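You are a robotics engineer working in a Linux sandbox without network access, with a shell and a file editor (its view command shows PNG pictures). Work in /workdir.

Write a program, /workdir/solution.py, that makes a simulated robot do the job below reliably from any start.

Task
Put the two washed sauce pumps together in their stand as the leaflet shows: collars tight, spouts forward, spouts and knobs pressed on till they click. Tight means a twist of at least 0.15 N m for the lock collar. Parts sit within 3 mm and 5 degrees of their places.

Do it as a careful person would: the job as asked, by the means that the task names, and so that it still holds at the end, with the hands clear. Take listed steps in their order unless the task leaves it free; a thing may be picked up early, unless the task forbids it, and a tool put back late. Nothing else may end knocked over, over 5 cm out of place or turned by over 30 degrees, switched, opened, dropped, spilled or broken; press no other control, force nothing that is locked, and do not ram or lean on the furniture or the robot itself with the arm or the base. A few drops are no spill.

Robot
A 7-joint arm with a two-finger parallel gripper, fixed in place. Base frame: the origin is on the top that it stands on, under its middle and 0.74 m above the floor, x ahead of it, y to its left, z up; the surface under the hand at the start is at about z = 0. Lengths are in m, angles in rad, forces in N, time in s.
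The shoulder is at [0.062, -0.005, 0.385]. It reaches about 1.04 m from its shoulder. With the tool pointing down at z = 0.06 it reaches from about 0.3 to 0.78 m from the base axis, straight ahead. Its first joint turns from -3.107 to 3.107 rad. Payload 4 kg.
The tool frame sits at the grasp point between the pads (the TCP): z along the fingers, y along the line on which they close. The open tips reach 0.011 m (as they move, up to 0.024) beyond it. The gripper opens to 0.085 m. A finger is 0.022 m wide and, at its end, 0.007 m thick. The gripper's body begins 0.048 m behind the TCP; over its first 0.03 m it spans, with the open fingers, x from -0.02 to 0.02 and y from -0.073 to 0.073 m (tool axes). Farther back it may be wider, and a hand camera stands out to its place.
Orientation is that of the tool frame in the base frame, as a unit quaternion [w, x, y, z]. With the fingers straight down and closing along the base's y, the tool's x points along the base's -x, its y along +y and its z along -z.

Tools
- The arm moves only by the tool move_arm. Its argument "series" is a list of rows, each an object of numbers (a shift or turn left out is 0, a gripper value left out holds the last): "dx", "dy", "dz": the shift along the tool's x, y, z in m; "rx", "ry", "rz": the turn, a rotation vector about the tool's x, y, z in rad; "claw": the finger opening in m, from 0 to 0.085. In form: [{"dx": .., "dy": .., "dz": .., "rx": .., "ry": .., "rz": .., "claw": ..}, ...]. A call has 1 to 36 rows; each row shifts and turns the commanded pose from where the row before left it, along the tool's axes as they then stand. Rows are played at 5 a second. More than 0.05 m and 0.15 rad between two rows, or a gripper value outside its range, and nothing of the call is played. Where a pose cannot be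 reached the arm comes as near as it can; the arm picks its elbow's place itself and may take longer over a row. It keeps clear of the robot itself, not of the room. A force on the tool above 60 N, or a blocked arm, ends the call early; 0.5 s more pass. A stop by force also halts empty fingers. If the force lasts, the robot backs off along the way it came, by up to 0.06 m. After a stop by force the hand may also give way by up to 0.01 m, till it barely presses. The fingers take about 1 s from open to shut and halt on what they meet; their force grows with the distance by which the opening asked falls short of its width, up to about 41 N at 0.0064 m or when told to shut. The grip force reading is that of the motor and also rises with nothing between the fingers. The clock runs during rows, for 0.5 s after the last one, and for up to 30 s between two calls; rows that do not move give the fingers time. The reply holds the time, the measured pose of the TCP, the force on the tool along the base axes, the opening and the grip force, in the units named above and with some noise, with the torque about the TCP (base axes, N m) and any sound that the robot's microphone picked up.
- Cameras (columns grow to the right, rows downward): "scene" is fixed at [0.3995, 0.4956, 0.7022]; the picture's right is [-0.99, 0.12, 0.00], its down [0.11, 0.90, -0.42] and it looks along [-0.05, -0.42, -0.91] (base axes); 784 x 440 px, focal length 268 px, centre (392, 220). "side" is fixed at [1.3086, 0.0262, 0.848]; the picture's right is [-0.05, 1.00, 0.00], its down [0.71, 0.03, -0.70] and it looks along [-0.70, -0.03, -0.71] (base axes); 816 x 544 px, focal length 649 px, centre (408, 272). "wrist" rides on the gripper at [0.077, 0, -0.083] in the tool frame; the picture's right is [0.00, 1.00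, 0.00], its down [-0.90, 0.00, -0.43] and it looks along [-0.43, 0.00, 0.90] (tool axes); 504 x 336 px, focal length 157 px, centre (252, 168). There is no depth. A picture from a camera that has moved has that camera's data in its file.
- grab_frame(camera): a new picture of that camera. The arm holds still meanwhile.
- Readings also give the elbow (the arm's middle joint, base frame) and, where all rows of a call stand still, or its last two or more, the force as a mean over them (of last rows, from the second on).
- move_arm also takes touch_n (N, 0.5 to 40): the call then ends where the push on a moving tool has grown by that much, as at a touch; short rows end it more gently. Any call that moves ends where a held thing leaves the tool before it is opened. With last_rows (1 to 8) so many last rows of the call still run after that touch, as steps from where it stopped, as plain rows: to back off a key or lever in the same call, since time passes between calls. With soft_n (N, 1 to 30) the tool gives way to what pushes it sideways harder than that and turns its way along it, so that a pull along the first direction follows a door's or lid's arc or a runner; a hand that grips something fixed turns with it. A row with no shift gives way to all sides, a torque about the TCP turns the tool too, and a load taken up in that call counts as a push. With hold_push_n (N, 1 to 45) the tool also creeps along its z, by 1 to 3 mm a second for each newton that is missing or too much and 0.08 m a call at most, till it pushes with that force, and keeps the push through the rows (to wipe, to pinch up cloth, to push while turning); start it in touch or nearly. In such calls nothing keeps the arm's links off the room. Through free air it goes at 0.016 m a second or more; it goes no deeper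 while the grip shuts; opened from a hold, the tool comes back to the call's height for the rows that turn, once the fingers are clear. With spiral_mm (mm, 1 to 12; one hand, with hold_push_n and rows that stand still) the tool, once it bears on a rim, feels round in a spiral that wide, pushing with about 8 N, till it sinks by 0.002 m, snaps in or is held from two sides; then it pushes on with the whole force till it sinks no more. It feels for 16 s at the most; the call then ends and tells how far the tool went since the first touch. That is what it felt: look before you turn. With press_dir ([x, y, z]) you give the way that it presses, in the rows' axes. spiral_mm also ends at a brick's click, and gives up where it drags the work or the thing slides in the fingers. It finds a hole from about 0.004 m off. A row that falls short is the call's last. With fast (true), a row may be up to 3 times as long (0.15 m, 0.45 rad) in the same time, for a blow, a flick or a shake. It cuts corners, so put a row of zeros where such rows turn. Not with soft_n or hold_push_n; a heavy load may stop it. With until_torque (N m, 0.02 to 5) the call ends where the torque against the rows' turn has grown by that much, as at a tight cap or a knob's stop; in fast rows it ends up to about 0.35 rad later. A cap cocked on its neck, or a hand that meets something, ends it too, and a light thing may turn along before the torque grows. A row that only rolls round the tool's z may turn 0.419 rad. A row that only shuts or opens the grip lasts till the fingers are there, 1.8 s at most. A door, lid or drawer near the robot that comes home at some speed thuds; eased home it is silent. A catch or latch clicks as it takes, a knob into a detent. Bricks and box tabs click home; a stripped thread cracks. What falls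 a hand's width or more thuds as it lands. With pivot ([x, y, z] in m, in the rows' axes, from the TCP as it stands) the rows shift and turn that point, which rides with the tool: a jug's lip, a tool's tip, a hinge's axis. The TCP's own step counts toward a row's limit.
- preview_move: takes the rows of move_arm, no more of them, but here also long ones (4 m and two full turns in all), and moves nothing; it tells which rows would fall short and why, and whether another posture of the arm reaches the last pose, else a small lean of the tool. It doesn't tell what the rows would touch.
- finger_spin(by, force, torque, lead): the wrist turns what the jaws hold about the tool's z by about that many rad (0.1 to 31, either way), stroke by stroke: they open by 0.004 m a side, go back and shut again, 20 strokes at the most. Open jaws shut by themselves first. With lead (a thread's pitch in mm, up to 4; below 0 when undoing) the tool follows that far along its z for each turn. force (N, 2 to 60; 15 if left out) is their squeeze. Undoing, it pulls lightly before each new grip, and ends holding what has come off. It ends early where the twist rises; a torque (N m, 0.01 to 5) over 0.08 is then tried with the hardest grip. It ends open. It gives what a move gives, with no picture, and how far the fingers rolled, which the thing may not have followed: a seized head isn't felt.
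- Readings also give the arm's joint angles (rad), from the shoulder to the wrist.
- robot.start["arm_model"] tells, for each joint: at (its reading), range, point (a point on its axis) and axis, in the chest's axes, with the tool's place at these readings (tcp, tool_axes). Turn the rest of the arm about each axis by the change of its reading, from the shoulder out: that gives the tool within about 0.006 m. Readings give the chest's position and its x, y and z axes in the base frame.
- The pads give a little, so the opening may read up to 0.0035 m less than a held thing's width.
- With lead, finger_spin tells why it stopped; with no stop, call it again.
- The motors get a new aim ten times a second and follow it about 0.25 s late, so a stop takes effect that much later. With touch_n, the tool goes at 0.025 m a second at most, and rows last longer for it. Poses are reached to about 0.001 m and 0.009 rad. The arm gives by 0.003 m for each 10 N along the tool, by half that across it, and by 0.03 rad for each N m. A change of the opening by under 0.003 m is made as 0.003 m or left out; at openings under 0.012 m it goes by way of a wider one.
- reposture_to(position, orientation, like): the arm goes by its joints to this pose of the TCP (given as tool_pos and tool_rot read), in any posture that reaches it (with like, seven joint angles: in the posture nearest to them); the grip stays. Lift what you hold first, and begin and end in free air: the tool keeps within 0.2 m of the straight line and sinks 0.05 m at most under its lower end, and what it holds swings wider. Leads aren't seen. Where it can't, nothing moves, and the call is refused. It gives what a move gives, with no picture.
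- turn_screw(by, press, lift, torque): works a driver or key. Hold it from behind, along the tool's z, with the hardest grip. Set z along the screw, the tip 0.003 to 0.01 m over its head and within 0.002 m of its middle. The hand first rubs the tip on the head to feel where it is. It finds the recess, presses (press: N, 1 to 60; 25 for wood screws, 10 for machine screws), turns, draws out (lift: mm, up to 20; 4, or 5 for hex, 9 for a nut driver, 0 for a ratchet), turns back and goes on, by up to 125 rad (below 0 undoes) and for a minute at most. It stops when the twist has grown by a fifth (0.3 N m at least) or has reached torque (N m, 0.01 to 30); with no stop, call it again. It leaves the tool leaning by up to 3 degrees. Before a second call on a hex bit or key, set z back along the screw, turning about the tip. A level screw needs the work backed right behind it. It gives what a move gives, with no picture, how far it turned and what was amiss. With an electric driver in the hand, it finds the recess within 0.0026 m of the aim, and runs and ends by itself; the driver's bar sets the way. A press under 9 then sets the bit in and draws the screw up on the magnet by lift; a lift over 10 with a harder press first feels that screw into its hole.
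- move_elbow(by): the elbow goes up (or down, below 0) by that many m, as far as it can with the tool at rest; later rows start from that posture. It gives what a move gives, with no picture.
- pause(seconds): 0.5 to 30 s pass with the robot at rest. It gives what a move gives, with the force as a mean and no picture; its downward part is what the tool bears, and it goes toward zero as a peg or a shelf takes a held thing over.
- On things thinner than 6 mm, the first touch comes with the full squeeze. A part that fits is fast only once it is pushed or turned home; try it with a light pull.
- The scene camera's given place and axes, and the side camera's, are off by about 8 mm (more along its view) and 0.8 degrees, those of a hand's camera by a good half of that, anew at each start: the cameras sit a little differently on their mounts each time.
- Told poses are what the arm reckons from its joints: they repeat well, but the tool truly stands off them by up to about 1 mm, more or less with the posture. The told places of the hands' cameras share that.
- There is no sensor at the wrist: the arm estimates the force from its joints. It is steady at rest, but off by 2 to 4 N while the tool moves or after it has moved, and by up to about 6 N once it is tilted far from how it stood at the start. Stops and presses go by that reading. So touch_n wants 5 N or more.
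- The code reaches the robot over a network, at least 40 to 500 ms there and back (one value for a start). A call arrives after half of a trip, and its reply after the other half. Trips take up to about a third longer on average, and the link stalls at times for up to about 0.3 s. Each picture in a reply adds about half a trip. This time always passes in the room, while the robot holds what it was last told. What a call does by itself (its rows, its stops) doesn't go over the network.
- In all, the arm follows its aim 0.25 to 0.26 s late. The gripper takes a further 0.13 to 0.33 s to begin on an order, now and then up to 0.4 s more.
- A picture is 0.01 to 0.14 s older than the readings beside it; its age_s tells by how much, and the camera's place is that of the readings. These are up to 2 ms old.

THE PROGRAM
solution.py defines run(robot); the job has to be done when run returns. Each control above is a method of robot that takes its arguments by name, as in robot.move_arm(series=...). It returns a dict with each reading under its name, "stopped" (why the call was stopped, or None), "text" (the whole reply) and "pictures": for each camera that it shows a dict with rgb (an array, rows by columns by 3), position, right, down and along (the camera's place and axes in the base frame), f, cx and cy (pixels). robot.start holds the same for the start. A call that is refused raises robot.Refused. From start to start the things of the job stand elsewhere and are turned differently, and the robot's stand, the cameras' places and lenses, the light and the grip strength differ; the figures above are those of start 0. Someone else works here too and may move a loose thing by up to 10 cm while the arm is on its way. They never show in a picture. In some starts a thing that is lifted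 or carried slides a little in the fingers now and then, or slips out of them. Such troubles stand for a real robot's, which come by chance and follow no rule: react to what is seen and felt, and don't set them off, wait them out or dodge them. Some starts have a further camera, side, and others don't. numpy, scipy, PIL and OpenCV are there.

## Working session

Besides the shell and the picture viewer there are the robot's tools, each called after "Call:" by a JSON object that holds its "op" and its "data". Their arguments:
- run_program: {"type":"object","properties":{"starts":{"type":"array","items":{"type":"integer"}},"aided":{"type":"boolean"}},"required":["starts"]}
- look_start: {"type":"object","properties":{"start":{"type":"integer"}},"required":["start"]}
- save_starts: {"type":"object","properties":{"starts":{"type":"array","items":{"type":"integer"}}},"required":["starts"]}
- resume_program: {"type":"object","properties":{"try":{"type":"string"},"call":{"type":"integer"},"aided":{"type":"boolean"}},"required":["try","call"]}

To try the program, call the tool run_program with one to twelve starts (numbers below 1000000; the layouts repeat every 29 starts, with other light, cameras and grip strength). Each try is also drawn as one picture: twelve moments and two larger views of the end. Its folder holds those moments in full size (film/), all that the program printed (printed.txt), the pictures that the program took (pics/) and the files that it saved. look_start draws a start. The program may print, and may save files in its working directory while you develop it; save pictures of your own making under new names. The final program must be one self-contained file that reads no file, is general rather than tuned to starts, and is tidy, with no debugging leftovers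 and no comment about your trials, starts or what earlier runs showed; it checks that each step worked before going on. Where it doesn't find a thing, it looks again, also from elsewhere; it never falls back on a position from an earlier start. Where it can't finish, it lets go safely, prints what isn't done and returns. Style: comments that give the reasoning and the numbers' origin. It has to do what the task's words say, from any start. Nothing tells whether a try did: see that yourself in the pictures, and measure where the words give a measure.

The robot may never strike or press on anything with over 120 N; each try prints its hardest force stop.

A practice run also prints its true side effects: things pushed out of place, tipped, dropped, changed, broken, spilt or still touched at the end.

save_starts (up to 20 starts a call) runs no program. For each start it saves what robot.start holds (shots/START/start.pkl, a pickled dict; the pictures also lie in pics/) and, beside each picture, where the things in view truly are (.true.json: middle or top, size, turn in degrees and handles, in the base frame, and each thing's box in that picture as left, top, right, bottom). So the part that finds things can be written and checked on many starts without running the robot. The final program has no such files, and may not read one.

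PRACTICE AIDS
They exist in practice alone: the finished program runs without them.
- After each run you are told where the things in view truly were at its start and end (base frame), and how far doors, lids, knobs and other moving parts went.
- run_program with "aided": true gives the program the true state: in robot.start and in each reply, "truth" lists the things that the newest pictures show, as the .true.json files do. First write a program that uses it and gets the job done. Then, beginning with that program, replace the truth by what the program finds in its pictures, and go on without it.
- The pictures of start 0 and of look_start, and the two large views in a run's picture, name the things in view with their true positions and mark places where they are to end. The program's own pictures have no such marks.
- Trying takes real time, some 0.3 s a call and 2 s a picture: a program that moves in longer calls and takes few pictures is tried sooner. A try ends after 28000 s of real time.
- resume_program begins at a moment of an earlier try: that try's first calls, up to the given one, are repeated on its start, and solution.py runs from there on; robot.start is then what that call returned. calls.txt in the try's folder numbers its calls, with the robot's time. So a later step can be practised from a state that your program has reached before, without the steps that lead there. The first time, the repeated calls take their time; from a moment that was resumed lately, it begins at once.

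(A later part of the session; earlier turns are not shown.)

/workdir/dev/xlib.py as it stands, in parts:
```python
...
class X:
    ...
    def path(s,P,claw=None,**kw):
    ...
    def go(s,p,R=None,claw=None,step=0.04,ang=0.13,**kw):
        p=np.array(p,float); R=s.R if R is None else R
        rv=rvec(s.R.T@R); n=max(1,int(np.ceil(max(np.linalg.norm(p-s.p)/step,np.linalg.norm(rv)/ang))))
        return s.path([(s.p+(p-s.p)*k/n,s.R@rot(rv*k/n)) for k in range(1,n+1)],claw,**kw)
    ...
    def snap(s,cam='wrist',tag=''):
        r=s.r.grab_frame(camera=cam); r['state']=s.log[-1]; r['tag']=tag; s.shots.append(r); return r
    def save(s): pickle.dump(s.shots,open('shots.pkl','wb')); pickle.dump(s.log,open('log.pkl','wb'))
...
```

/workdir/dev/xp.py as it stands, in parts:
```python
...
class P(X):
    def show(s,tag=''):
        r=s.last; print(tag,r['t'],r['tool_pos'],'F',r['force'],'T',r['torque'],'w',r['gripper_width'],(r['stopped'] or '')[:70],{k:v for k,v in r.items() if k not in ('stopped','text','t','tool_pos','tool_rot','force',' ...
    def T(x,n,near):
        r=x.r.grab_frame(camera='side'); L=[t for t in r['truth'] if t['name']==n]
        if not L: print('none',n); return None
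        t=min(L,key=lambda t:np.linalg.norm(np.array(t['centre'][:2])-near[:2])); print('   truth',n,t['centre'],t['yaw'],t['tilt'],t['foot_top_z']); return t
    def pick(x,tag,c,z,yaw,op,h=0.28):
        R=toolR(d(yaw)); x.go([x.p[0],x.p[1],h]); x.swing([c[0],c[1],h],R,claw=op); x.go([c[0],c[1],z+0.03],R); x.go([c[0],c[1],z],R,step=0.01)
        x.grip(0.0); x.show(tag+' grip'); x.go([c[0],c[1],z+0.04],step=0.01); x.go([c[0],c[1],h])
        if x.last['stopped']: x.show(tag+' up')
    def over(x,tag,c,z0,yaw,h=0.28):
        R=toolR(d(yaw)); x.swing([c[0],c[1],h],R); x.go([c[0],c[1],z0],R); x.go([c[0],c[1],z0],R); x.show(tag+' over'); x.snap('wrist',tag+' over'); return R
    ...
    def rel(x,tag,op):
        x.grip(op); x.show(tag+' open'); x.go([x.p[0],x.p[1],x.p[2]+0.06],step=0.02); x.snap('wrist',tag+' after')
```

```bash
cd /workdir; ls; ls runs; wc -l src/* dev/*.py
```

```text
dev
pics
runs
shots
solution.py
src
start0
003_start4
004_start4
005_start4
006_start2
007_start4
008_start4
009_start4
010_start4
011_start4
   92 src/a_base.py
  137 src/b_shape.py
   91 dev/meas.py
   24 dev/vlib.py
   64 dev/xlib.py
   21 dev/xp.py
  429 total
```

```bash
cd /workdir; cat src/a_base.py src/b_shape.py
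```

```text
import numpy as np
import cv2
from scipy import ndimage
from scipy.spatial.transform import Rotation

MM = 0.001
DEG = np.pi / 180
EX, EY, EZ = np.eye(3)


# ---------------------------------------------------------------------------
# Rigid motions. A pose is a 4 x 4 matrix, in metres.
# ---------------------------------------------------------------------------

def norm(v):
    return np.linalg.norm(v, axis=-1)


def unit(v):
    v = np.asarray(v, float)
    return v / np.maximum(norm(v), 1e-12)[..., None]


def rot(v):
    return cv2.Rodrigues(np.asarray(v, float))[0]


def rotvec(R):
    return Rotation.from_matrix(R).as_rotvec()


def pose(p=(0, 0, 0), R=None):
    T = np.eye(4)
    T[:3, 3] = p
    if R is not None:
        T[:3, :3] = R
    return T


def turn(axis, angle):
    return pose(R=rot(np.asarray(axis) * angle))


def flat(x, y, z=0.0, yaw=0.0):
    """An upright pose."""
    return pose((x, y, z), rot(EZ * yaw))


def up(h):
    return pose((0, 0, h))


def inv(T):
    return pose(-T[:3, :3].T @ T[:3, 3], T[:3, :3].T)


def apply(T, P):
    return np.asarray(P) @ T[:3, :3].T + T[:3, 3]


def yaw_of(T):
    return np.arctan2(T[1, 0] - T[0, 1], T[0, 0] + T[1, 1])


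def tilt_of(T):
    return np.arccos(np.clip(T[2, 2], -1, 1))


def wrap(a):
    return (a + np.pi) % (2 * np.pi) - np.pi


def between(a, b):
    """The shortest rotation that takes the direction a to b."""
    axis = np.cross(a, b)
    return rot(unit(axis) * np.arctan2(norm(axis), np.dot(a, b)))


def gap(A, B):
    """Distance and angle between two poses."""
    return norm(A[:3, 3] - B[:3, 3]), norm(rotvec(A[:3, :3].T @ B[:3, :3]))


def blend(A, B, s):
    step = rotvec(A[:3, :3].T @ B[:3, :3]) * s
    return pose(A[:3, 3] + s * (B[:3, 3] - A[:3, 3]), A[:3, :3] @ rot(step))


def across(axis):
    """Two unit vectors square to an axis and to each other."""
    u = unit(np.cross(axis, EX if abs(axis[0]) < 0.9 else EY))
    return u, np.cross(axis, u)


# ---------------------------------------------------------------------------
# Shapes: the edges that a camera sees, and the solids that hide or block.
# ---------------------------------------------------------------------------

class Shape:
    """A rigid thing made of boxes and rods. It is described in mm and kept in m.

    An edge sample has a point, a tangent, and a shade: a direction in which the
    picture gets brighter across the edge, or zero where that can't be told.
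    """

    def __init__(self, step=3.0):
        self.step = step
        self.fixed = np.zeros((0, 9))
        self.rounds = np.zeros((0, 9))
        self.boxes = np.zeros((0, 6))
        self.rods = np.zeros((0, 7))

    def _spread(self, length):
        n = max(2, round(length / self.step))
        return ((np.arange(n) + 0.5) / n)[:, None]

    def _add(self, P, T, shade):
        rows = np.hstack(np.broadcast_arrays(P * MM, T, np.asarray(shade, float)))
        self.fixed = np.vstack([self.fixed, rows])

    def line(self, a, b, shade=(0, 0, 0)):
        a, b = np.array(a, float), np.array(b, float)
        self._add(a + self._spread(norm(b - a)) * (b - a), unit(b - a), shade)

    def frame(self, x0, x1, y0, y1, z, shade=0, corner=0):
        """A level rectangle; shade 1 is brighter outside, -1 brighter inside."""
        for x, side in ((x0, -1), (x1, 1)):
            self.line((x, y0 + corner, z), (x, y1 - corner, z), shade * side * EX)
        for y, side in ((y0, -1), (y1, 1)):
            self.line((x0 + corner, y, z), (x1 - corner, y, z), shade * side * EY)

    def circle(self, centre, r, shade=0):
        """A level circle; shade as for a frame."""
        a = 2 * np.pi * self._spread(max(2 * np.pi * r, 16 * self.step))
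        out = np.cos(a) * EX + np.sin(a) * EY
        self._add(np.array(centre) + r * out, np.cross(EZ, out), shade * out)

    def outline(self, a, b, r, r2=None):
        """The two flanks of a rod or cone, which depend on the point of view."""
        a, b = np.array(a, float), np.array(b, float)
        s = self._spread(norm(b - a))
        r2 = r if r2 is None else r2
        rows = np.broadcast_arrays((a + s * (b - a)) * MM, unit(b - a))
        rest = np.broadcast_arrays((r + s * (r2 - r)) * MM, (r2 - r) / norm(b - a), 0.0)
        self.rounds = np.vstack([self.rounds, np.hstack([*rows, *rest])])

    def sphere(self, centre, r):
        a = np.pi * (np.arange(12) + 0.5) / 12
        rows = [[*np.array(centre) * MM, 0, 0, 0, r * MM, t, 1] for t in a]
        self.rounds = np.vstack([self.rounds, rows])

    def box(self, x0, x1, y0, y1, z0, z1):
        self.boxes = np.vstack([self.boxes, np.array([x0, y0, z0, x1, y1, z1]) * MM])

    def rod(self, a, b, r):
        self.rods = np.vstack([self.rods, np.array([*a, *b, r]) * MM])

    def drum(self, x, r, z0, z1, ends=(True, True)):
        """An upright cylinder with its edges."""
        self.rod((x, 0, z0), (x, 0, z1), r)
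        self.outline((x, 0, z0), (x, 0, z1), r)
        for z, seen in zip((z0, z1), ends):
            if seen:
                self.circle((x, 0, z), r)

    def edges(self, eye):
        """Points, tangents and shades of all edges for an eye in the shape's frame."""
        if not len(self.rounds):
            return self.fixed[:, :3], self.fixed[:, 3:6], self.fixed[:, 6:]
        C, A = self.rounds[:, :3], self.rounds[:, 3:6]
        r, slope, ball = self.rounds[:, 6], self.rounds[:, 7], self.rounds[:, 8] > 0
        sight = eye - C
        high = np.sum(sight * A, 1)
        toward = sight - high[:, None] * A
        far = np.maximum(norm(toward), 1e-6)
        toward = toward / far[:, None]
        side = np.cross(A, toward)
        lean = np.where(ball, r / far, (r + slope * high) / far)
        if ball.any():
            u, v = across(toward[ball][0])
            side[ball] = np.outer(np.cos(slope[ball]), u) + np.outer(np.sin(slope[ball]), v)
        # An eye within the cone sees no flank; the samples then sink into the solid.
        r = np.where(np.abs(lean) < 1, r, 0)[:, None]
        lean = np.clip(lean, -1, 1)[:, None]
        P, T = [self.fixed[:, :3]], [self.fixed[:, 3:6]]
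        for sign in (1, -1):
            out = lean * toward + sign * np.sqrt(1 - lean ** 2) * side
            P.append(C + r * out)
            T.append(np.where(ball[:, None], np.cross(toward, side), A + slope[:, None] * out))
        return np.vstack(P), np.vstack(T), np.vstack([self.fixed[:, 6:], np.zeros((2 * len(C), 3))])

    def hides(self, P, eye, grow=-0.3 * MM):
        """Whether a solid lies between each point and the eye (all in the shape's frame)."""
        D = eye - P
        hidden = np.zeros(len(P), bool)
        if len(self.boxes):
            rate = 1 / np.where(np.abs(D) < 1e-9, 1e-9, D)[:, None]
            t0 = (self.boxes[:, :3] - grow - P[:, None]) * rate
            t1 = (self.boxes[:, 3:] + grow - P[:, None]) * rate
            enter = np.maximum(np.minimum(t0, t1).max(2), 0)
            hidden |= (enter < np.minimum(np.maximum(t0, t1).min(2), 1)).any(1)
        if len(self.rods):
            start, span = self.rods[:, :3], self.rods[:, 3:6] - self.rods[:, :3]
            axis, offset = unit(span), P[:, None] - start
            h, dh = np.sum(offset * axis, 2), D @ axis.T
            dh = np.where(np.abs(dh) < 1e-9, 1e-9, dh)
            a = np.maximum(np.sum(D * D, 1)[:, None] - dh * dh, 1e-12)
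            b = np.sum(offset * D[:, None], 2) - h * dh
            c = np.sum(offset * offset, 2) - h * h - (self.rods[:, 6] + grow) ** 2
            root = np.sqrt(np.maximum(b * b - a * c, 0))
            t0, t1 = (-grow - h) / dh, (norm(span) + grow - h) / dh
            enter = np.maximum(np.maximum((-b - root) / a, np.minimum(t0, t1)), 0)
            hidden |= (enter < np.minimum(np.minimum((root - b) / a, np.maximum(t0, t1)), 1)).any(1)
        return hidden

    def distance(self, P):
        """Signed distance of points (in the shape's frame) from the solids."""
        d = np.full(len(P), np.inf)
        for box in self.boxes:
            q = np.maximum(box[:3] - P, P - box[3:])
            d = np.minimum(d, norm(np.maximum(q, 0)) + np.minimum(q.max(1), 0))
        for rod in self.rods:
            span, offset = rod[3:6] - rod[:3], P - rod[:3]
            h = offset @ unit(span)
            wide = np.sqrt(np.maximum(np.sum(offset * offset, 1) - h * h, 0)) - rod[6]
            long = np.maximum(-h, h - norm(span))
            outside = np.hypot(np.maximum(wide, 0), np.maximum(long, 0))
            d = np.minimum(d, outside + np.minimum(np.maximum(wide, long), 0))
        return d
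```

```bash
cd /workdir; cat dev/vlib.py dev/meas.py dev/xlib.py dev/xp.py solution.py
```

```text
import numpy as np, pickle, json, cv2
from PIL import Image, ImageDraw
def load_start(s): return pickle.load(open(f'/workdir/shots/{s}/start.pkl','rb'))
def truth(s):
    T={}
    for c in ['scene','side','wrist']:
        for t in json.load(open(f'/workdir/shots/{s}/pics/000_{c}.true.json'))['things']:
            T[(t['name'],tuple(t['centre']))]=t
    return list(T.values())
def camR(p): return np.array([p['right'],p['down'],p['along']]).T
def ray(p,u,v): return camR(p)@np.array([(u-p['cx'])/p['f'],(v-p['cy'])/p['f'],1])
def onz(p,u,v,z=0):
    d=ray(p,u,v); o=np.array(p['position']); return o+d*(z-o[2])/d[2]
def proj(p,X):
    c=(np.atleast_2d(X)-p['position'])@camR(p); return np.c_[p['cx']+p['f']*c[:,0]/c[:,2],p['cy']+p['f']*c[:,1]/c[:,2]]
def montage(ims,cols,path,scale=1,labels=None):
    ims=[cv2.resize(i,None,fx=scale,fy=scale,interpolation=cv2.INTER_CUBIC if scale>1 else cv2.INTER_AREA) if scale!=1 else i for i in ims]
    h=max(i.shape[0] for i in ims); w=max(i.shape[1] for i in ims); rows=-(-len(ims)//cols)
    W=np.zeros((rows*h,cols*w,3),np.uint8)
    for k,i in enumerate(ims):
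        i=np.ascontiguousarray(i if i.ndim==3 else np.dstack([i]*3)).astype(np.uint8).copy()
        cv2.putText(i,str(labels[k] if labels else k),(3,16),0,0.55,(255,255,0),2)
        W[k//cols*h:k//cols*h+i.shape[0],k%cols*w:k%cols*w+i.shape[1]]=i
    Image.fromarray(W).save(path,quality=90)
"""dev: joint fit of camera offset, poses and shape parameters"""
import sys,pickle; sys.path.insert(0,'/workdir/dev')
exec(open('/workdir/src/a_base.py').read()); exec(open('/workdir/src/b_shape.py').read())
from vlib import montage,truth,load_start
class V:
    def __init__(s,pic,mount,wrist=True):
        s.rgb=pic['rgb']; s.f=pic['f']; s.c=np.array([pic['cx'],pic['cy']])-0.5
        R=np.array([pic['right'],pic['down'],pic['along']]).T; U,_,W=np.linalg.svd(R)
        s.told=pose(pic['position'],U@W); s.mount=mount
        s.im=cv2.GaussianBlur(s.rgb.astype(np.float32),(0,0),0.6)
        s.free=np.ones(s.rgb.shape[:2],bool)
        if wrist:
            m=(s.im.max(2)<60); m[:190]=0; s.free=~ndimage.binary_dilation(m,iterations=6); s.free[260:]=0
    def T(s,m=None):
        m=s.mount if m is None else m
        return s.told@pose(m[:3],rot(m[3:]))
    def proj(s,P,m=None):
        C=apply(inv(s.T(m)),P); return s.c+s.f*C[:,:2]/np.maximum(C[:,2:],1e-3)
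def samples(v,sh,T,m=None):
    eye=apply(inv(T),v.T(m)[:3,3]); P,Tn,S=sh.edges(eye); return P,Tn,S,eye
def measure(v,sh,T,r):
    P,Tn,S,eye=samples(v,sh,T); W=apply(T,P); u=v.proj(W); t=v.proj(W+1e-4*Tn@T[:3,:3].T)-u; n=unit(t)[:,::-1]*[1,-1]
    pol=np.sign(np.sum((v.proj(W+1e-4*S@T[:3,:3].T)-u)*n,1))
    h,w=v.free.shape; ok=(u[:,0]>4)&(u[:,0]<w-5)&(u[:,1]>4)&(u[:,1]<h-5)&~sh.hides(P,eye)&(W[:,2]>-0.001)
    i=np.flatnonzero(ok); i=i[v.free[u[i,1].astype(int),u[i,0].astype(int)]]
    if len(i)<3: return None
    k=np.arange(-r-1,r+1.01,0.5); G=(u[i,None]+k[None,:,None]*n[i,None]).astype(np.float32)
    I=cv2.remap(v.im,G[...,0],G[...,1],cv2.INTER_CUBIC); g=I[:,2:]-I[:,:-2]; m=norm(g); k=k[1:-1]
    m=np.where(pol[i,None]*g.sum(2)<0,0,m)
    pk=(m[:,1:-1]>=m[:,:-2])&(m[:,1:-1]>m[:,2:]); sc=pk*np.sqrt(m[:,1:-1])*np.exp(-0.5*(k[1:-1]/(0.7*r))**2)
    j=sc.argmax(1)+1; a=np.arange(len(i)); m0,m1,m2=m[a,j-1],m[a,j],m[a,j+1]
    off=k[j]+0.25*(m0-m2)/np.minimum(m0-2*m1+m2,-1e-6); good=(sc.max(1)>0)&(m1>6)
    return i[good],(u[i]+off[:,None]*n[i])[good],n[i][good],(m1/(m1+15))[good]
class Obj:
    def __init__(s,name,make,par,T,free=(0,1,5),views=None,fit=()):
        s.name,s.make,s.par,s.T,s.free,s.views,s.fit=name,make,par,T,list(free),views,list(fit)
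def moved(T,d): return pose(T[:3,3]+d[:3],rot(d[3:])@T[:3,:3])
def joint(views,objs,mount,radii=(6,4,3,2,2,1.5,1.5),cam=True,verbose=True):
    for r in radii:
        cols={}; 
        if cam:
            for k in range(6): cols[('cam',k)]=len(cols)
        for o in objs:
            for k in o.free: cols[(id(o),k)]=len(cols)
            for k in o.fit: cols.setdefault((id(o.par),k),len(cols))
        H=np.zeros((len(cols),)*2); b=np.zeros(len(cols))
        for o in objs:
            sh=o.make(**o.par); shs={}
            for k in o.fit:
                for e in (0.02,-0.02):
                    s2=o.make(**{**o.par,k:o.par[k]+e})
                    if len(s2.fixed)==len(sh.fixed) and len(s2.rounds)==len(sh.rounds): shs[k]=(s2,e); break
            o.res=[]
            for vi in (o.views if o.views is not None else range(len(views))):
                v=views[vi]; M=measure(v,sh,o.T,r)
                if M is None or len(M[0])<5: continue
                i,q,n,w=M
                f=lambda s_,T,m: np.sum((v.proj(apply(T,samples(v,s_,T,m)[0][i]),m)-q)*n,1)
                e0=f(sh,o.T,v.mount); J=np.zeros((len(i),len(cols))); E=np.eye(6)*1e-5
                if cam and v.mount is mount:
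                    for k in range(6): J[:,cols[('cam',k)]]=(f(sh,o.T,mount+E[k])-e0)/1e-5
                for k in o.free: J[:,cols[(id(o),k)]]=(f(sh,moved(o.T,E[k]),v.mount)-e0)/1e-5
                for k,(s2,e) in shs.items(): J[:,cols[(id(o.par),k)]]=(f(s2,o.T,v.mount)-e0)/e*1000
                w=w/(1+(e0/(0.35*r))**2); H+=J.T@(J*w[:,None]); b+=J.T@(w*e0); o.res.append((vi,np.median(np.abs(e0))))
        d=-np.linalg.solve(H+np.eye(len(cols))*30,b)
        if cam: mount+=d[:6]
        done=set()
        for o in objs:
            x=np.zeros(6)
            for k in o.free: x[k]=d[cols[(id(o),k)]]
            o.T=moved(o.T,x)
            for k in o.fit:
                if (id(o.par),k) not in done: o.par[k]+=d[cols[(id(o.par),k)]]*1000; done.add((id(o.par),k))
    if verbose:
        print('mount',np.round(mount[:3]*1000,2),np.round(mount[3:]/DEG,2))
        for o in objs: print(o.name,np.round(o.T[:3,3]*1000,1),'yaw %.1f tilt %.1f'%(yaw_of(o.T)/DEG,tilt_of(o.T)/DEG),{k:round(float(o.par[k]),2) for k in o.fit},'res %.2f'%np.mean([x[1] for x in o.res]))
def overlay(v,objs,X=None,rad=0.08,out=480,dots=True):
    if X is None: s=out/v.rgb.shape[0]; o0=np.zeros(2); size=(int(v.rgb.shape[1]*s),out)
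    else:
        u=v.proj(np.array([X]))[0]; h=rad*v.f/max(apply(inv(v.T()),X)[2],0.02); s=out/(2*h); o0=u-h; size=(out,out)
    im=cv2.warpAffine(v.rgb,np.array([[s,0,-o0[0]*s],[0,s,-o0[1]*s]]),size,flags=cv2.INTER_CUBIC)
    for o in objs if dots else []:
        sh=o.make(**o.par); P,_,_,eye=samples(v,sh,o.T); u=(v.proj(apply(o.T,P[~sh.hides(P,eye)]))-o0)*s
        for p in u[(np.abs(u)<5000).all(1)]: cv2.circle(im,(int(p[0]*16),int(p[1]*16)),16,(255,0,255),-1,cv2.LINE_AA,4)
    return im
def ortho(v,T,z,x0,x1,y0,y1,res):
    x,y=np.meshgrid(np.arange(x0,x1,res),np.arange(y1,y0,-res)); u=v.proj(apply(T,np.c_[x.ravel(),y.ravel(),x.ravel()*0+z])).astype(np.float32)
    return cv2.remap(v.rgb,u[:,0].reshape(x.shape),u[:,1].reshape(x.shape),cv2.INTER_CUBIC)
def shots(run,mount): 
    S=pickle.load(open(f'/workdir/runs/{run}/shots.pkl','rb'))
    return [V(list(s['pictures'].values())[0],mount if 'wrist' in s['pictures'] else np.zeros(6),'wrist' in s['pictures']) for s in S],S
import numpy as np, time, pickle, os
from scipy.spatial.transform import Rotation as Rot
d=np.radians
def q2R(q): return Rot.from_quat([q[1],q[2],q[3],q[0]]).as_matrix()
def R2q(R):
    q=Rot.from_matrix(R).as_quat(); return [float(q[3]),float(q[0]),float(q[1]),float(q[2])]
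def rot(v): return Rot.from_rotvec(v).as_matrix()
def rvec(R): return Rot.from_matrix(R).as_rotvec()
def Rz(a): return rot([0,0,a])
def Ry(a): return rot([0,a,0])
def Rx(a): return rot([a,0,0])
DOWN=np.diag([-1.,1,-1])
CAMP=np.array([0.077,0,-0.083]); _a=np.arcsin(0.4287)
CAMR=np.array([[0,1,0],[-np.cos(_a),0,-np.sin(_a)],[-np.sin(_a),0,np.cos(_a)]]).T
def toolR(yaw,pitch=0): return Rz(yaw)@DOWN@Ry(-pitch)
def look(target,dist,yaw,pitch=0,below=0.0):
    R=toolR(yaw,pitch); dd=R@CAMR@np.array([0,np.sin(below),np.cos(below)])
    return np.array(target)-dist*dd-R@CAMP,R
def chart(p,R):
    w=p-0.3095*R[:,2]; az=np.arctan2(w[1],w[0]-0.06)
    Q=Rz(-az)@R; ax=np.cross([0,0,-1],Q[:,2]); n=np.linalg.norm(ax)
    t=ax*(np.arctan2(n,-Q[2,2])/n if n>1e-9 else 0)
    Y=rot(-t)@Q@DOWN.T
    return np.array([np.hypot(w[0]-0.06,w[1]),az,p[2],np.arctan2(Y[1,0],Y[0,0])%(2*np.pi),t[0],t[1]])
def unchart(c):
    R=Rz(c[1])@rot([c[4],c[5],0])@Rz(c[3])@DOWN
    p=np.array([0.06+c[0]*np.cos(c[1]),c[0]*np.sin(c[1]),0])+0.3095*R[:,2]; p[2]=c[2]
    return p,R
class X:
    def __init__(s,robot):
        s.r=robot; s.shots=[]; s.log=[]; s.upd(robot.start)
    def upd(s,r):
        s.last=r; s.p=np.array(r['tool_pos']); s.R=q2R(r['tool_rot']); s.log.append({k:v for k,v in r.items() if k!='pictures'}); return r
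    def path(s,P,claw=None,**kw):
        while P:
            rows=[]; p,R=s.p,s.R
            for p2,R2 in P[:36]:
                row=dict(zip(('dx','dy','dz','rx','ry','rz'),map(float,np.r_[R.T@(p2-p),rvec(R.T@R2)])))
                if claw is not None: row['claw']=claw
                rows.append(row); p,R=p2,R2
            s.upd(s.r.move_arm(series=rows,**kw)); P=P[36:]
            if s.last['stopped']: break
        return s.last
    def go(s,p,R=None,claw=None,step=0.04,ang=0.13,**kw):
        p=np.array(p,float); R=s.R if R is None else R
        rv=rvec(s.R.T@R); n=max(1,int(np.ceil(max(np.linalg.norm(p-s.p)/step,np.linalg.norm(rv)/ang))))
        return s.path([(s.p+(p-s.p)*k/n,s.R@rot(rv*k/n)) for k in range(1,n+1)],claw,**kw)
    def swing(s,p,R,claw=None,**kw):
        a,b=chart(s.p,s.R),chart(np.array(p,float),R)
        q7=s.last['joint angles'][6]
        a[3]+=2*np.pi*np.round((q7+np.pi-a[3])/(2*np.pi))
        n=1
        while True:
            P=[unchart(a+(b-a)*k/n) for k in range(n+1)]
            m=max(max(np.linalg.norm(P[k+1][0]-P[k][0])/0.045,np.linalg.norm(rvec(P[k][1].T@P[k+1][1]))/0.135) for k in range(n))
            if m<=1 and (n>3 or np.abs(b-a).max()<0.5): break
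            n=max(n+1,int(n*m))
        return s.path(P[1:],claw,**kw)
    def grip(s,w): return s.upd(s.r.move_arm(series=[dict(claw=w)]))
    def snap(s,cam='wrist',tag=''):
        r=s.r.grab_frame(camera=cam); r['state']=s.log[-1]; r['tag']=tag; s.shots.append(r); return r
    def save(s): pickle.dump(s.shots,open('shots.pkl','wb')); pickle.dump(s.log,open('log.pkl','wb'))
    def show(s,tag=''):
        r=s.last; print(tag,r['t'],r['tool_pos'],'F',r['force'],'T',r['torque'],'w',r['gripper_width'],r['gripper_force'],r['stopped'],{k:v for k,v in r.items() if k not in ('stopped','text','t','tool_pos','tool_rot','force','torque','gripper_width','gripper_force','joint angles','elbow','chest position','chest axes','truth','pictures',"joints allow a turn about the tool's z of",'arm_model')})
from xlib import *
S=np.array([0.5123,-0.0394,0]); RS=Rz(d(45)); B0=S+RS@[0,-0.0485,0]
class P(X):
    def show(s,tag=''):
        r=s.last; print(tag,r['t'],r['tool_pos'],'F',r['force'],'T',r['torque'],'w',r['gripper_width'],(r['stopped'] or '')[:70],{k:v for k,v in r.items() if k not in ('stopped','text','t','tool_pos','tool_rot','force','torque','gripper_width','gripper_force','joint angles','elbow','chest position','chest axes','truth','pictures',"joints allow a turn about the tool's z of",'arm_model','mean force') and not k.startswith('stopped')})
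    def T(x,n,near):
        r=x.r.grab_frame(camera='side'); L=[t for t in r['truth'] if t['name']==n]
        if not L: print('none',n); return None
        t=min(L,key=lambda t:np.linalg.norm(np.array(t['centre'][:2])-near[:2])); print('   truth',n,t['centre'],t['yaw'],t['tilt'],t['foot_top_z']); return t
    def pick(x,tag,c,z,yaw,op,h=0.28):
        R=toolR(d(yaw)); x.go([x.p[0],x.p[1],h]); x.swing([c[0],c[1],h],R,claw=op); x.go([c[0],c[1],z+0.03],R); x.go([c[0],c[1],z],R,step=0.01)
        x.grip(0.0); x.show(tag+' grip'); x.go([c[0],c[1],z+0.04],step=0.01); x.go([c[0],c[1],h])
        if x.last['stopped']: x.show(tag+' up')
    def over(x,tag,c,z0,yaw,h=0.28):
        R=toolR(d(yaw)); x.swing([c[0],c[1],h],R); x.go([c[0],c[1],z0],R); x.go([c[0],c[1],z0],R); x.show(tag+' over'); x.snap('wrist',tag+' over'); return R
    def put(x,tag,c,z0,z1,yaw,op,touch=8):
        R=x.over(tag,c,z0,yaw)
        x.go([c[0],c[1],z1],R,step=0.005,touch_n=touch); x.show(tag+' down'); x.snap('wrist',tag+' down')
        if op: x.rel(tag,op)
    def rel(x,tag,op):
        x.grip(op); x.show(tag+' open'); x.go([x.p[0],x.p[1],x.p[2]+0.06],step=0.02); x.snap('wrist',tag+' after')
import sys,os,time
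sys.path.insert(0,'/workdir/dev')
from xp import *
def run(robot):
    x=P(robot); B=np.array([0.5487,-0.073,0]); C=np.array([0.5368,-0.0852,0]); N=C+RS@[0.049,0,0]
    x.pick('collar',[0.384,0.182],0.026+0.022-0.011,135,0.065)
    R=x.over('collar',C,0.235,180); t=x.T('lock collar',B); p=x.p+np.r_[C[:2]-t['centre'][:2],0]; x.go(p,R)
    x.go([p[0],p[1],0.14],R,step=0.005,touch_n=6); x.show('collar down'); x.T('lock collar',B)
    for k in range(3):
        x.upd(robot.finger_spin(by=6.28*2,force=20,torque=0.2,lead=2.5)); x.show('spin'); print(x.last['text'].split('\n')[9:]); x.T('lock collar',B); x.T('pump cover',B)
    x.snap('wrist','collar'); x.save()
```

View /workdir/start0/pics/000_scene.png

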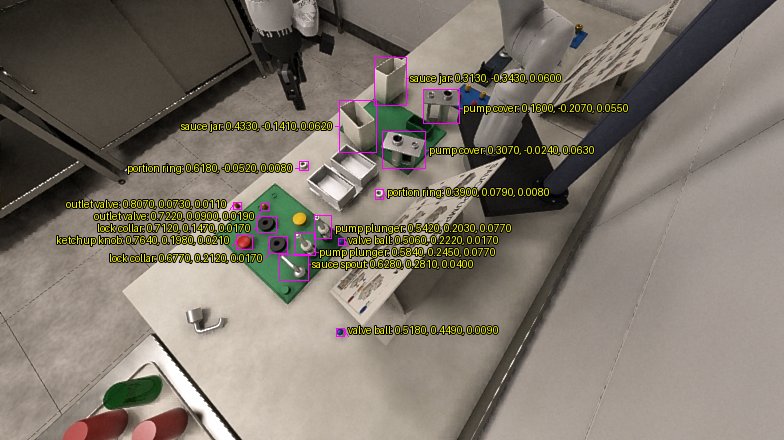

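View /workdir/start0/pics/000_side.png

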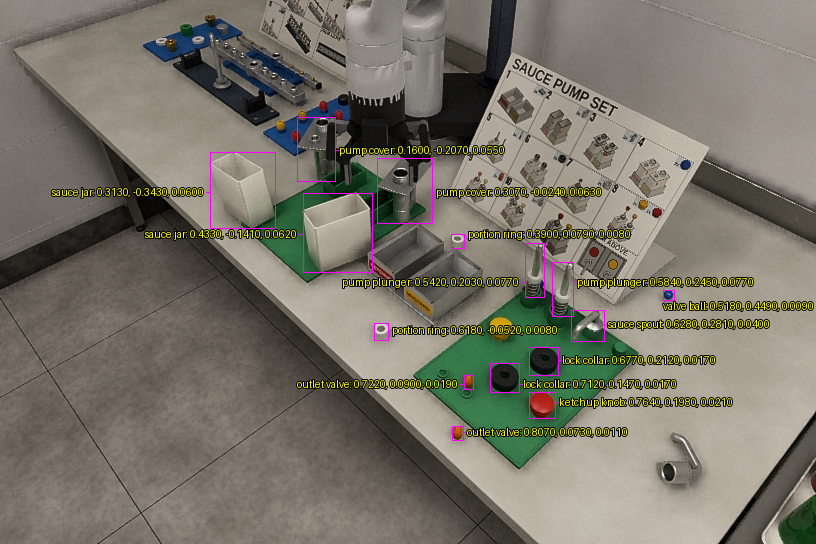

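View /workdir/start0/pics/000_wrist.png

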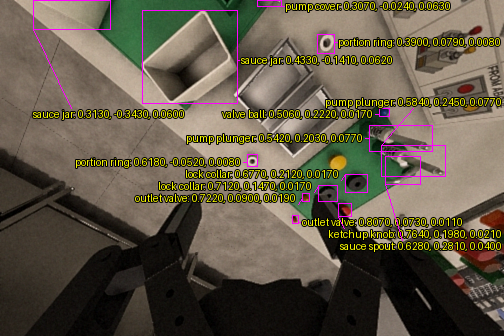

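```bash
cd /workdir; ls pics runs/011_start4 runs/011_start4/* | head -80; tail -30 runs/011_start4/calls.txt; cat runs/011_start4/printed.txt | tail -40
```

```text
runs/011_start4/calls.txt
runs/011_start4/film.png
runs/011_start4/log.pkl
runs/011_start4/printed.txt
runs/011_start4/shots.pkl
runs/011_start4/solution.py

pics:

runs/011_start4:
calls.txt
film
film.png
log.pkl
pics
printed.txt
shots.pkl
solution.py

runs/011_start4/film:
00_82s.png
01_88s.png
02_100s.png
03_107s.png
04_112s.png
05_126s.png
06_133s.png
07_150s.png
08_158s.png
09_226s.png
10_256s.png
11_259s.png

runs/011_start4/pics:
106_side.json
106_side.png
119_wrist.json
119_wrist.png
120_side.json
120_side.png
124_side.json
124_side.png
127_side.json
127_side.png
128_side.json
128_side.png
131_side.json
131_side.png
132_side.json
132_side.png
135_side.json
135_side.png
136_side.json
136_side.png
137_wrist.json
137_wrist.png
76 131.2 s move_arm
77 132.9 s move_arm
78 133.3 s grab_frame
79 134.1 s grab_frame
80 134.8 s grab_frame
81 136.4 s move_arm
82 139.1 s move_arm
83 141.4 s move_arm
84 143.1 s move_arm
85 145.6 s move_arm
86 147.4 s move_arm
87 149.6 s move_arm
88 153.0 s move_arm
89 155.1 s move_arm
90 156.3 s move_arm
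91 156.8 s grab_frame
92 157.6 s grab_frame
93 159.0 s move_arm
94 163.7 s move_arm
95 164.2 s grab_frame
96 226.3 s finger_spin
97 226.7 s grab_frame
98 227.4 s grab_frame
99 241.4 s finger_spin
100 241.9 s grab_frame
101 242.6 s grab_frame
102 256.2 s finger_spin
103 256.6 s grab_frame
104 257.4 s grab_frame
105 258.2 s grab_frame
collar grip 145.6 [0.385, 0.181, 0.0377] F [-1.6, 1.5, 1.1] T [-0.31, -0.04, 0.23] w 0.0429  {}
collar over 156.3 [0.5371, -0.0852, 0.235] F [-0.7, 1.2, 2.8] T [-0.21, 0.04, -0.07] w 0.0429  {}
   truth lock collar [0.536, -0.085, 0.216] 6.0 0 [0.206, 0.225]
collar down 163.7 [0.5373, -0.0856, 0.1555] F [-1.4, 1.0, 3.7] T [-0.09, -0.02, 0.16] w 0.0429 stopped in row 19: the force on the tool changed by as much as was ask {}
   truth lock collar [0.536, -0.085, 0.136] 7.0 0 [0.127, 0.145]
spin 226.3 [0.5337, -0.0848, 0.1533] F [-1.1, 0.1, 1.4] T [0.0, -0.07, -0.07] w 0.0635 the twist at the wrist rose to the torque asked for {'fingers rolled': 11.938, 'strokes': 6}
['elbow: [0.349, 0.0239, 0.6901]', 'chest position: [-0.0, -0.0002, 0.3849]', 'chest axes: [[1.0, 0.0, 0.0], [0.0, 1.0, 0.0], [0.0, 0.0, 1.0]]', 'fingers rolled: 11.938', 'strokes: 6', 'stopped: the twist at the wrist rose to the torque asked for']
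   truth lock collar [0.534, -0.085, 0.132] 9.0 0 [0.123, 0.141]
   truth pump cover [0.547, -0.073, 0.081] 136.0 0 [0.026, 0.136]
spin 241.4 [0.5345, -0.0847, 0.1537] F [-1.4, 2.4, 1.8] T [-0.59, -0.07, 0.03] w 0.0629 the twist at the wrist rose to the torque asked for {'fingers rolled': 0.035, 'strokes': 2}
['elbow: [0.351, 0.034, 0.6869]', 'chest position: [-0.0, -0.0002, 0.3849]', 'chest axes: [[1.0, 0.0, 0.0], [0.0, 1.0, 0.0], [0.0, 0.0, 1.0]]', 'fingers rolled: 0.035', 'strokes: 2', 'stopped: the twist at the wrist rose to the torque asked for']
   truth lock collar [0.534, -0.085, 0.132] 7.0 0 [0.123, 0.141]
   truth pump cover [0.547, -0.072, 0.081] 135.0 0 [0.026, 0.136]
spin 256.2 [0.5345, -0.0844, 0.1536] F [-1.4, 0.4, 1.6] T [0.05, 0.0, 0.06] w 0.0623 the twist at the wrist rose to the torque asked for {'fingers rolled': 0.035, 'strokes': 2}
['elbow: [0.3531, 0.0402, 0.6838]', 'chest position: [-0.0, -0.0002, 0.3849]', 'chest axes: [[1.0, 0.0, 0.0], [0.0, 1.0, 0.0], [0.0, 0.0, 1.0]]', 'fingers rolled: 0.035', 'strokes: 2', 'stopped: the twist at the wrist rose to the torque asked for']
   truth lock collar [0.533, -0.085, 0.132] 6.0 0 [0.123, 0.141]
   truth pump cover [0.546, -0.073, 0.081] 134.0 0 [0.026, 0.136]
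```

```bash
cd /workdir; cat > solution.py <<'E'
import sys,os,time
sys.path.insert(0,'/workdir/dev')
from xp import *
def run(robot):
    x=P(robot); B=np.array([0.5487,-0.073,0]); C=np.array([0.5335,-0.085,0]); N=C+RS@[0.049,0,0]
    x.pick('ring',[0.544,0.132],0.027,135,0.05)
    R=x.over('ring',C,0.225,135); t=x.T('portion ring',C); p=x.p+np.r_[C[:2]-t['centre'][:2],0]; x.go(p,R)
    x.go([p[0],p[1],0.16],R,step=0.005,touch_n=6); x.show('ring down'); x.T('portion ring',B); x.T('pump plunger',B); x.snap('wrist','ring down')
    x.rel('ring',0.045); x.T('portion ring',B)
    x.pick('knob',[0.295,0.18],0.008+0.012+0.023,135,0.06)
    R=x.over('knob',C,0.235,135); t=x.T('ketchup knob',C); p=x.p+np.r_[C[:2]-t['centre'][:2],0]; x.go(p,R)
    x.go([p[0],p[1],0.18],R,step=0.005,touch_n=6); x.show('knob down'); x.T('ketchup knob',B); x.T('pump plunger',B); x.snap('wrist','knob down')
    for k in range(12):
        x.go([p[0],p[1],x.p[2]-0.004],R,step=0.002); x.show('knob press'); 
        if k%3==2: x.T('ketchup knob',B); x.T('pump plunger',B)
        if x.last['force'][2]>40 or x.last['stopped']: break
    x.T('ketchup knob',B); x.T('pump plunger',B); x.snap('wrist','knob pressed')
    x.go([p[0],p[1],0.215],R,step=0.005); x.show('knob up');x.T('ketchup knob',B); x.T('pump plunger',B)
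    x.rel('knob',0.06);x.T('ketchup knob',B); x.T('pump plunger',B)
    x.save()
E
```

```text
(no output)
```

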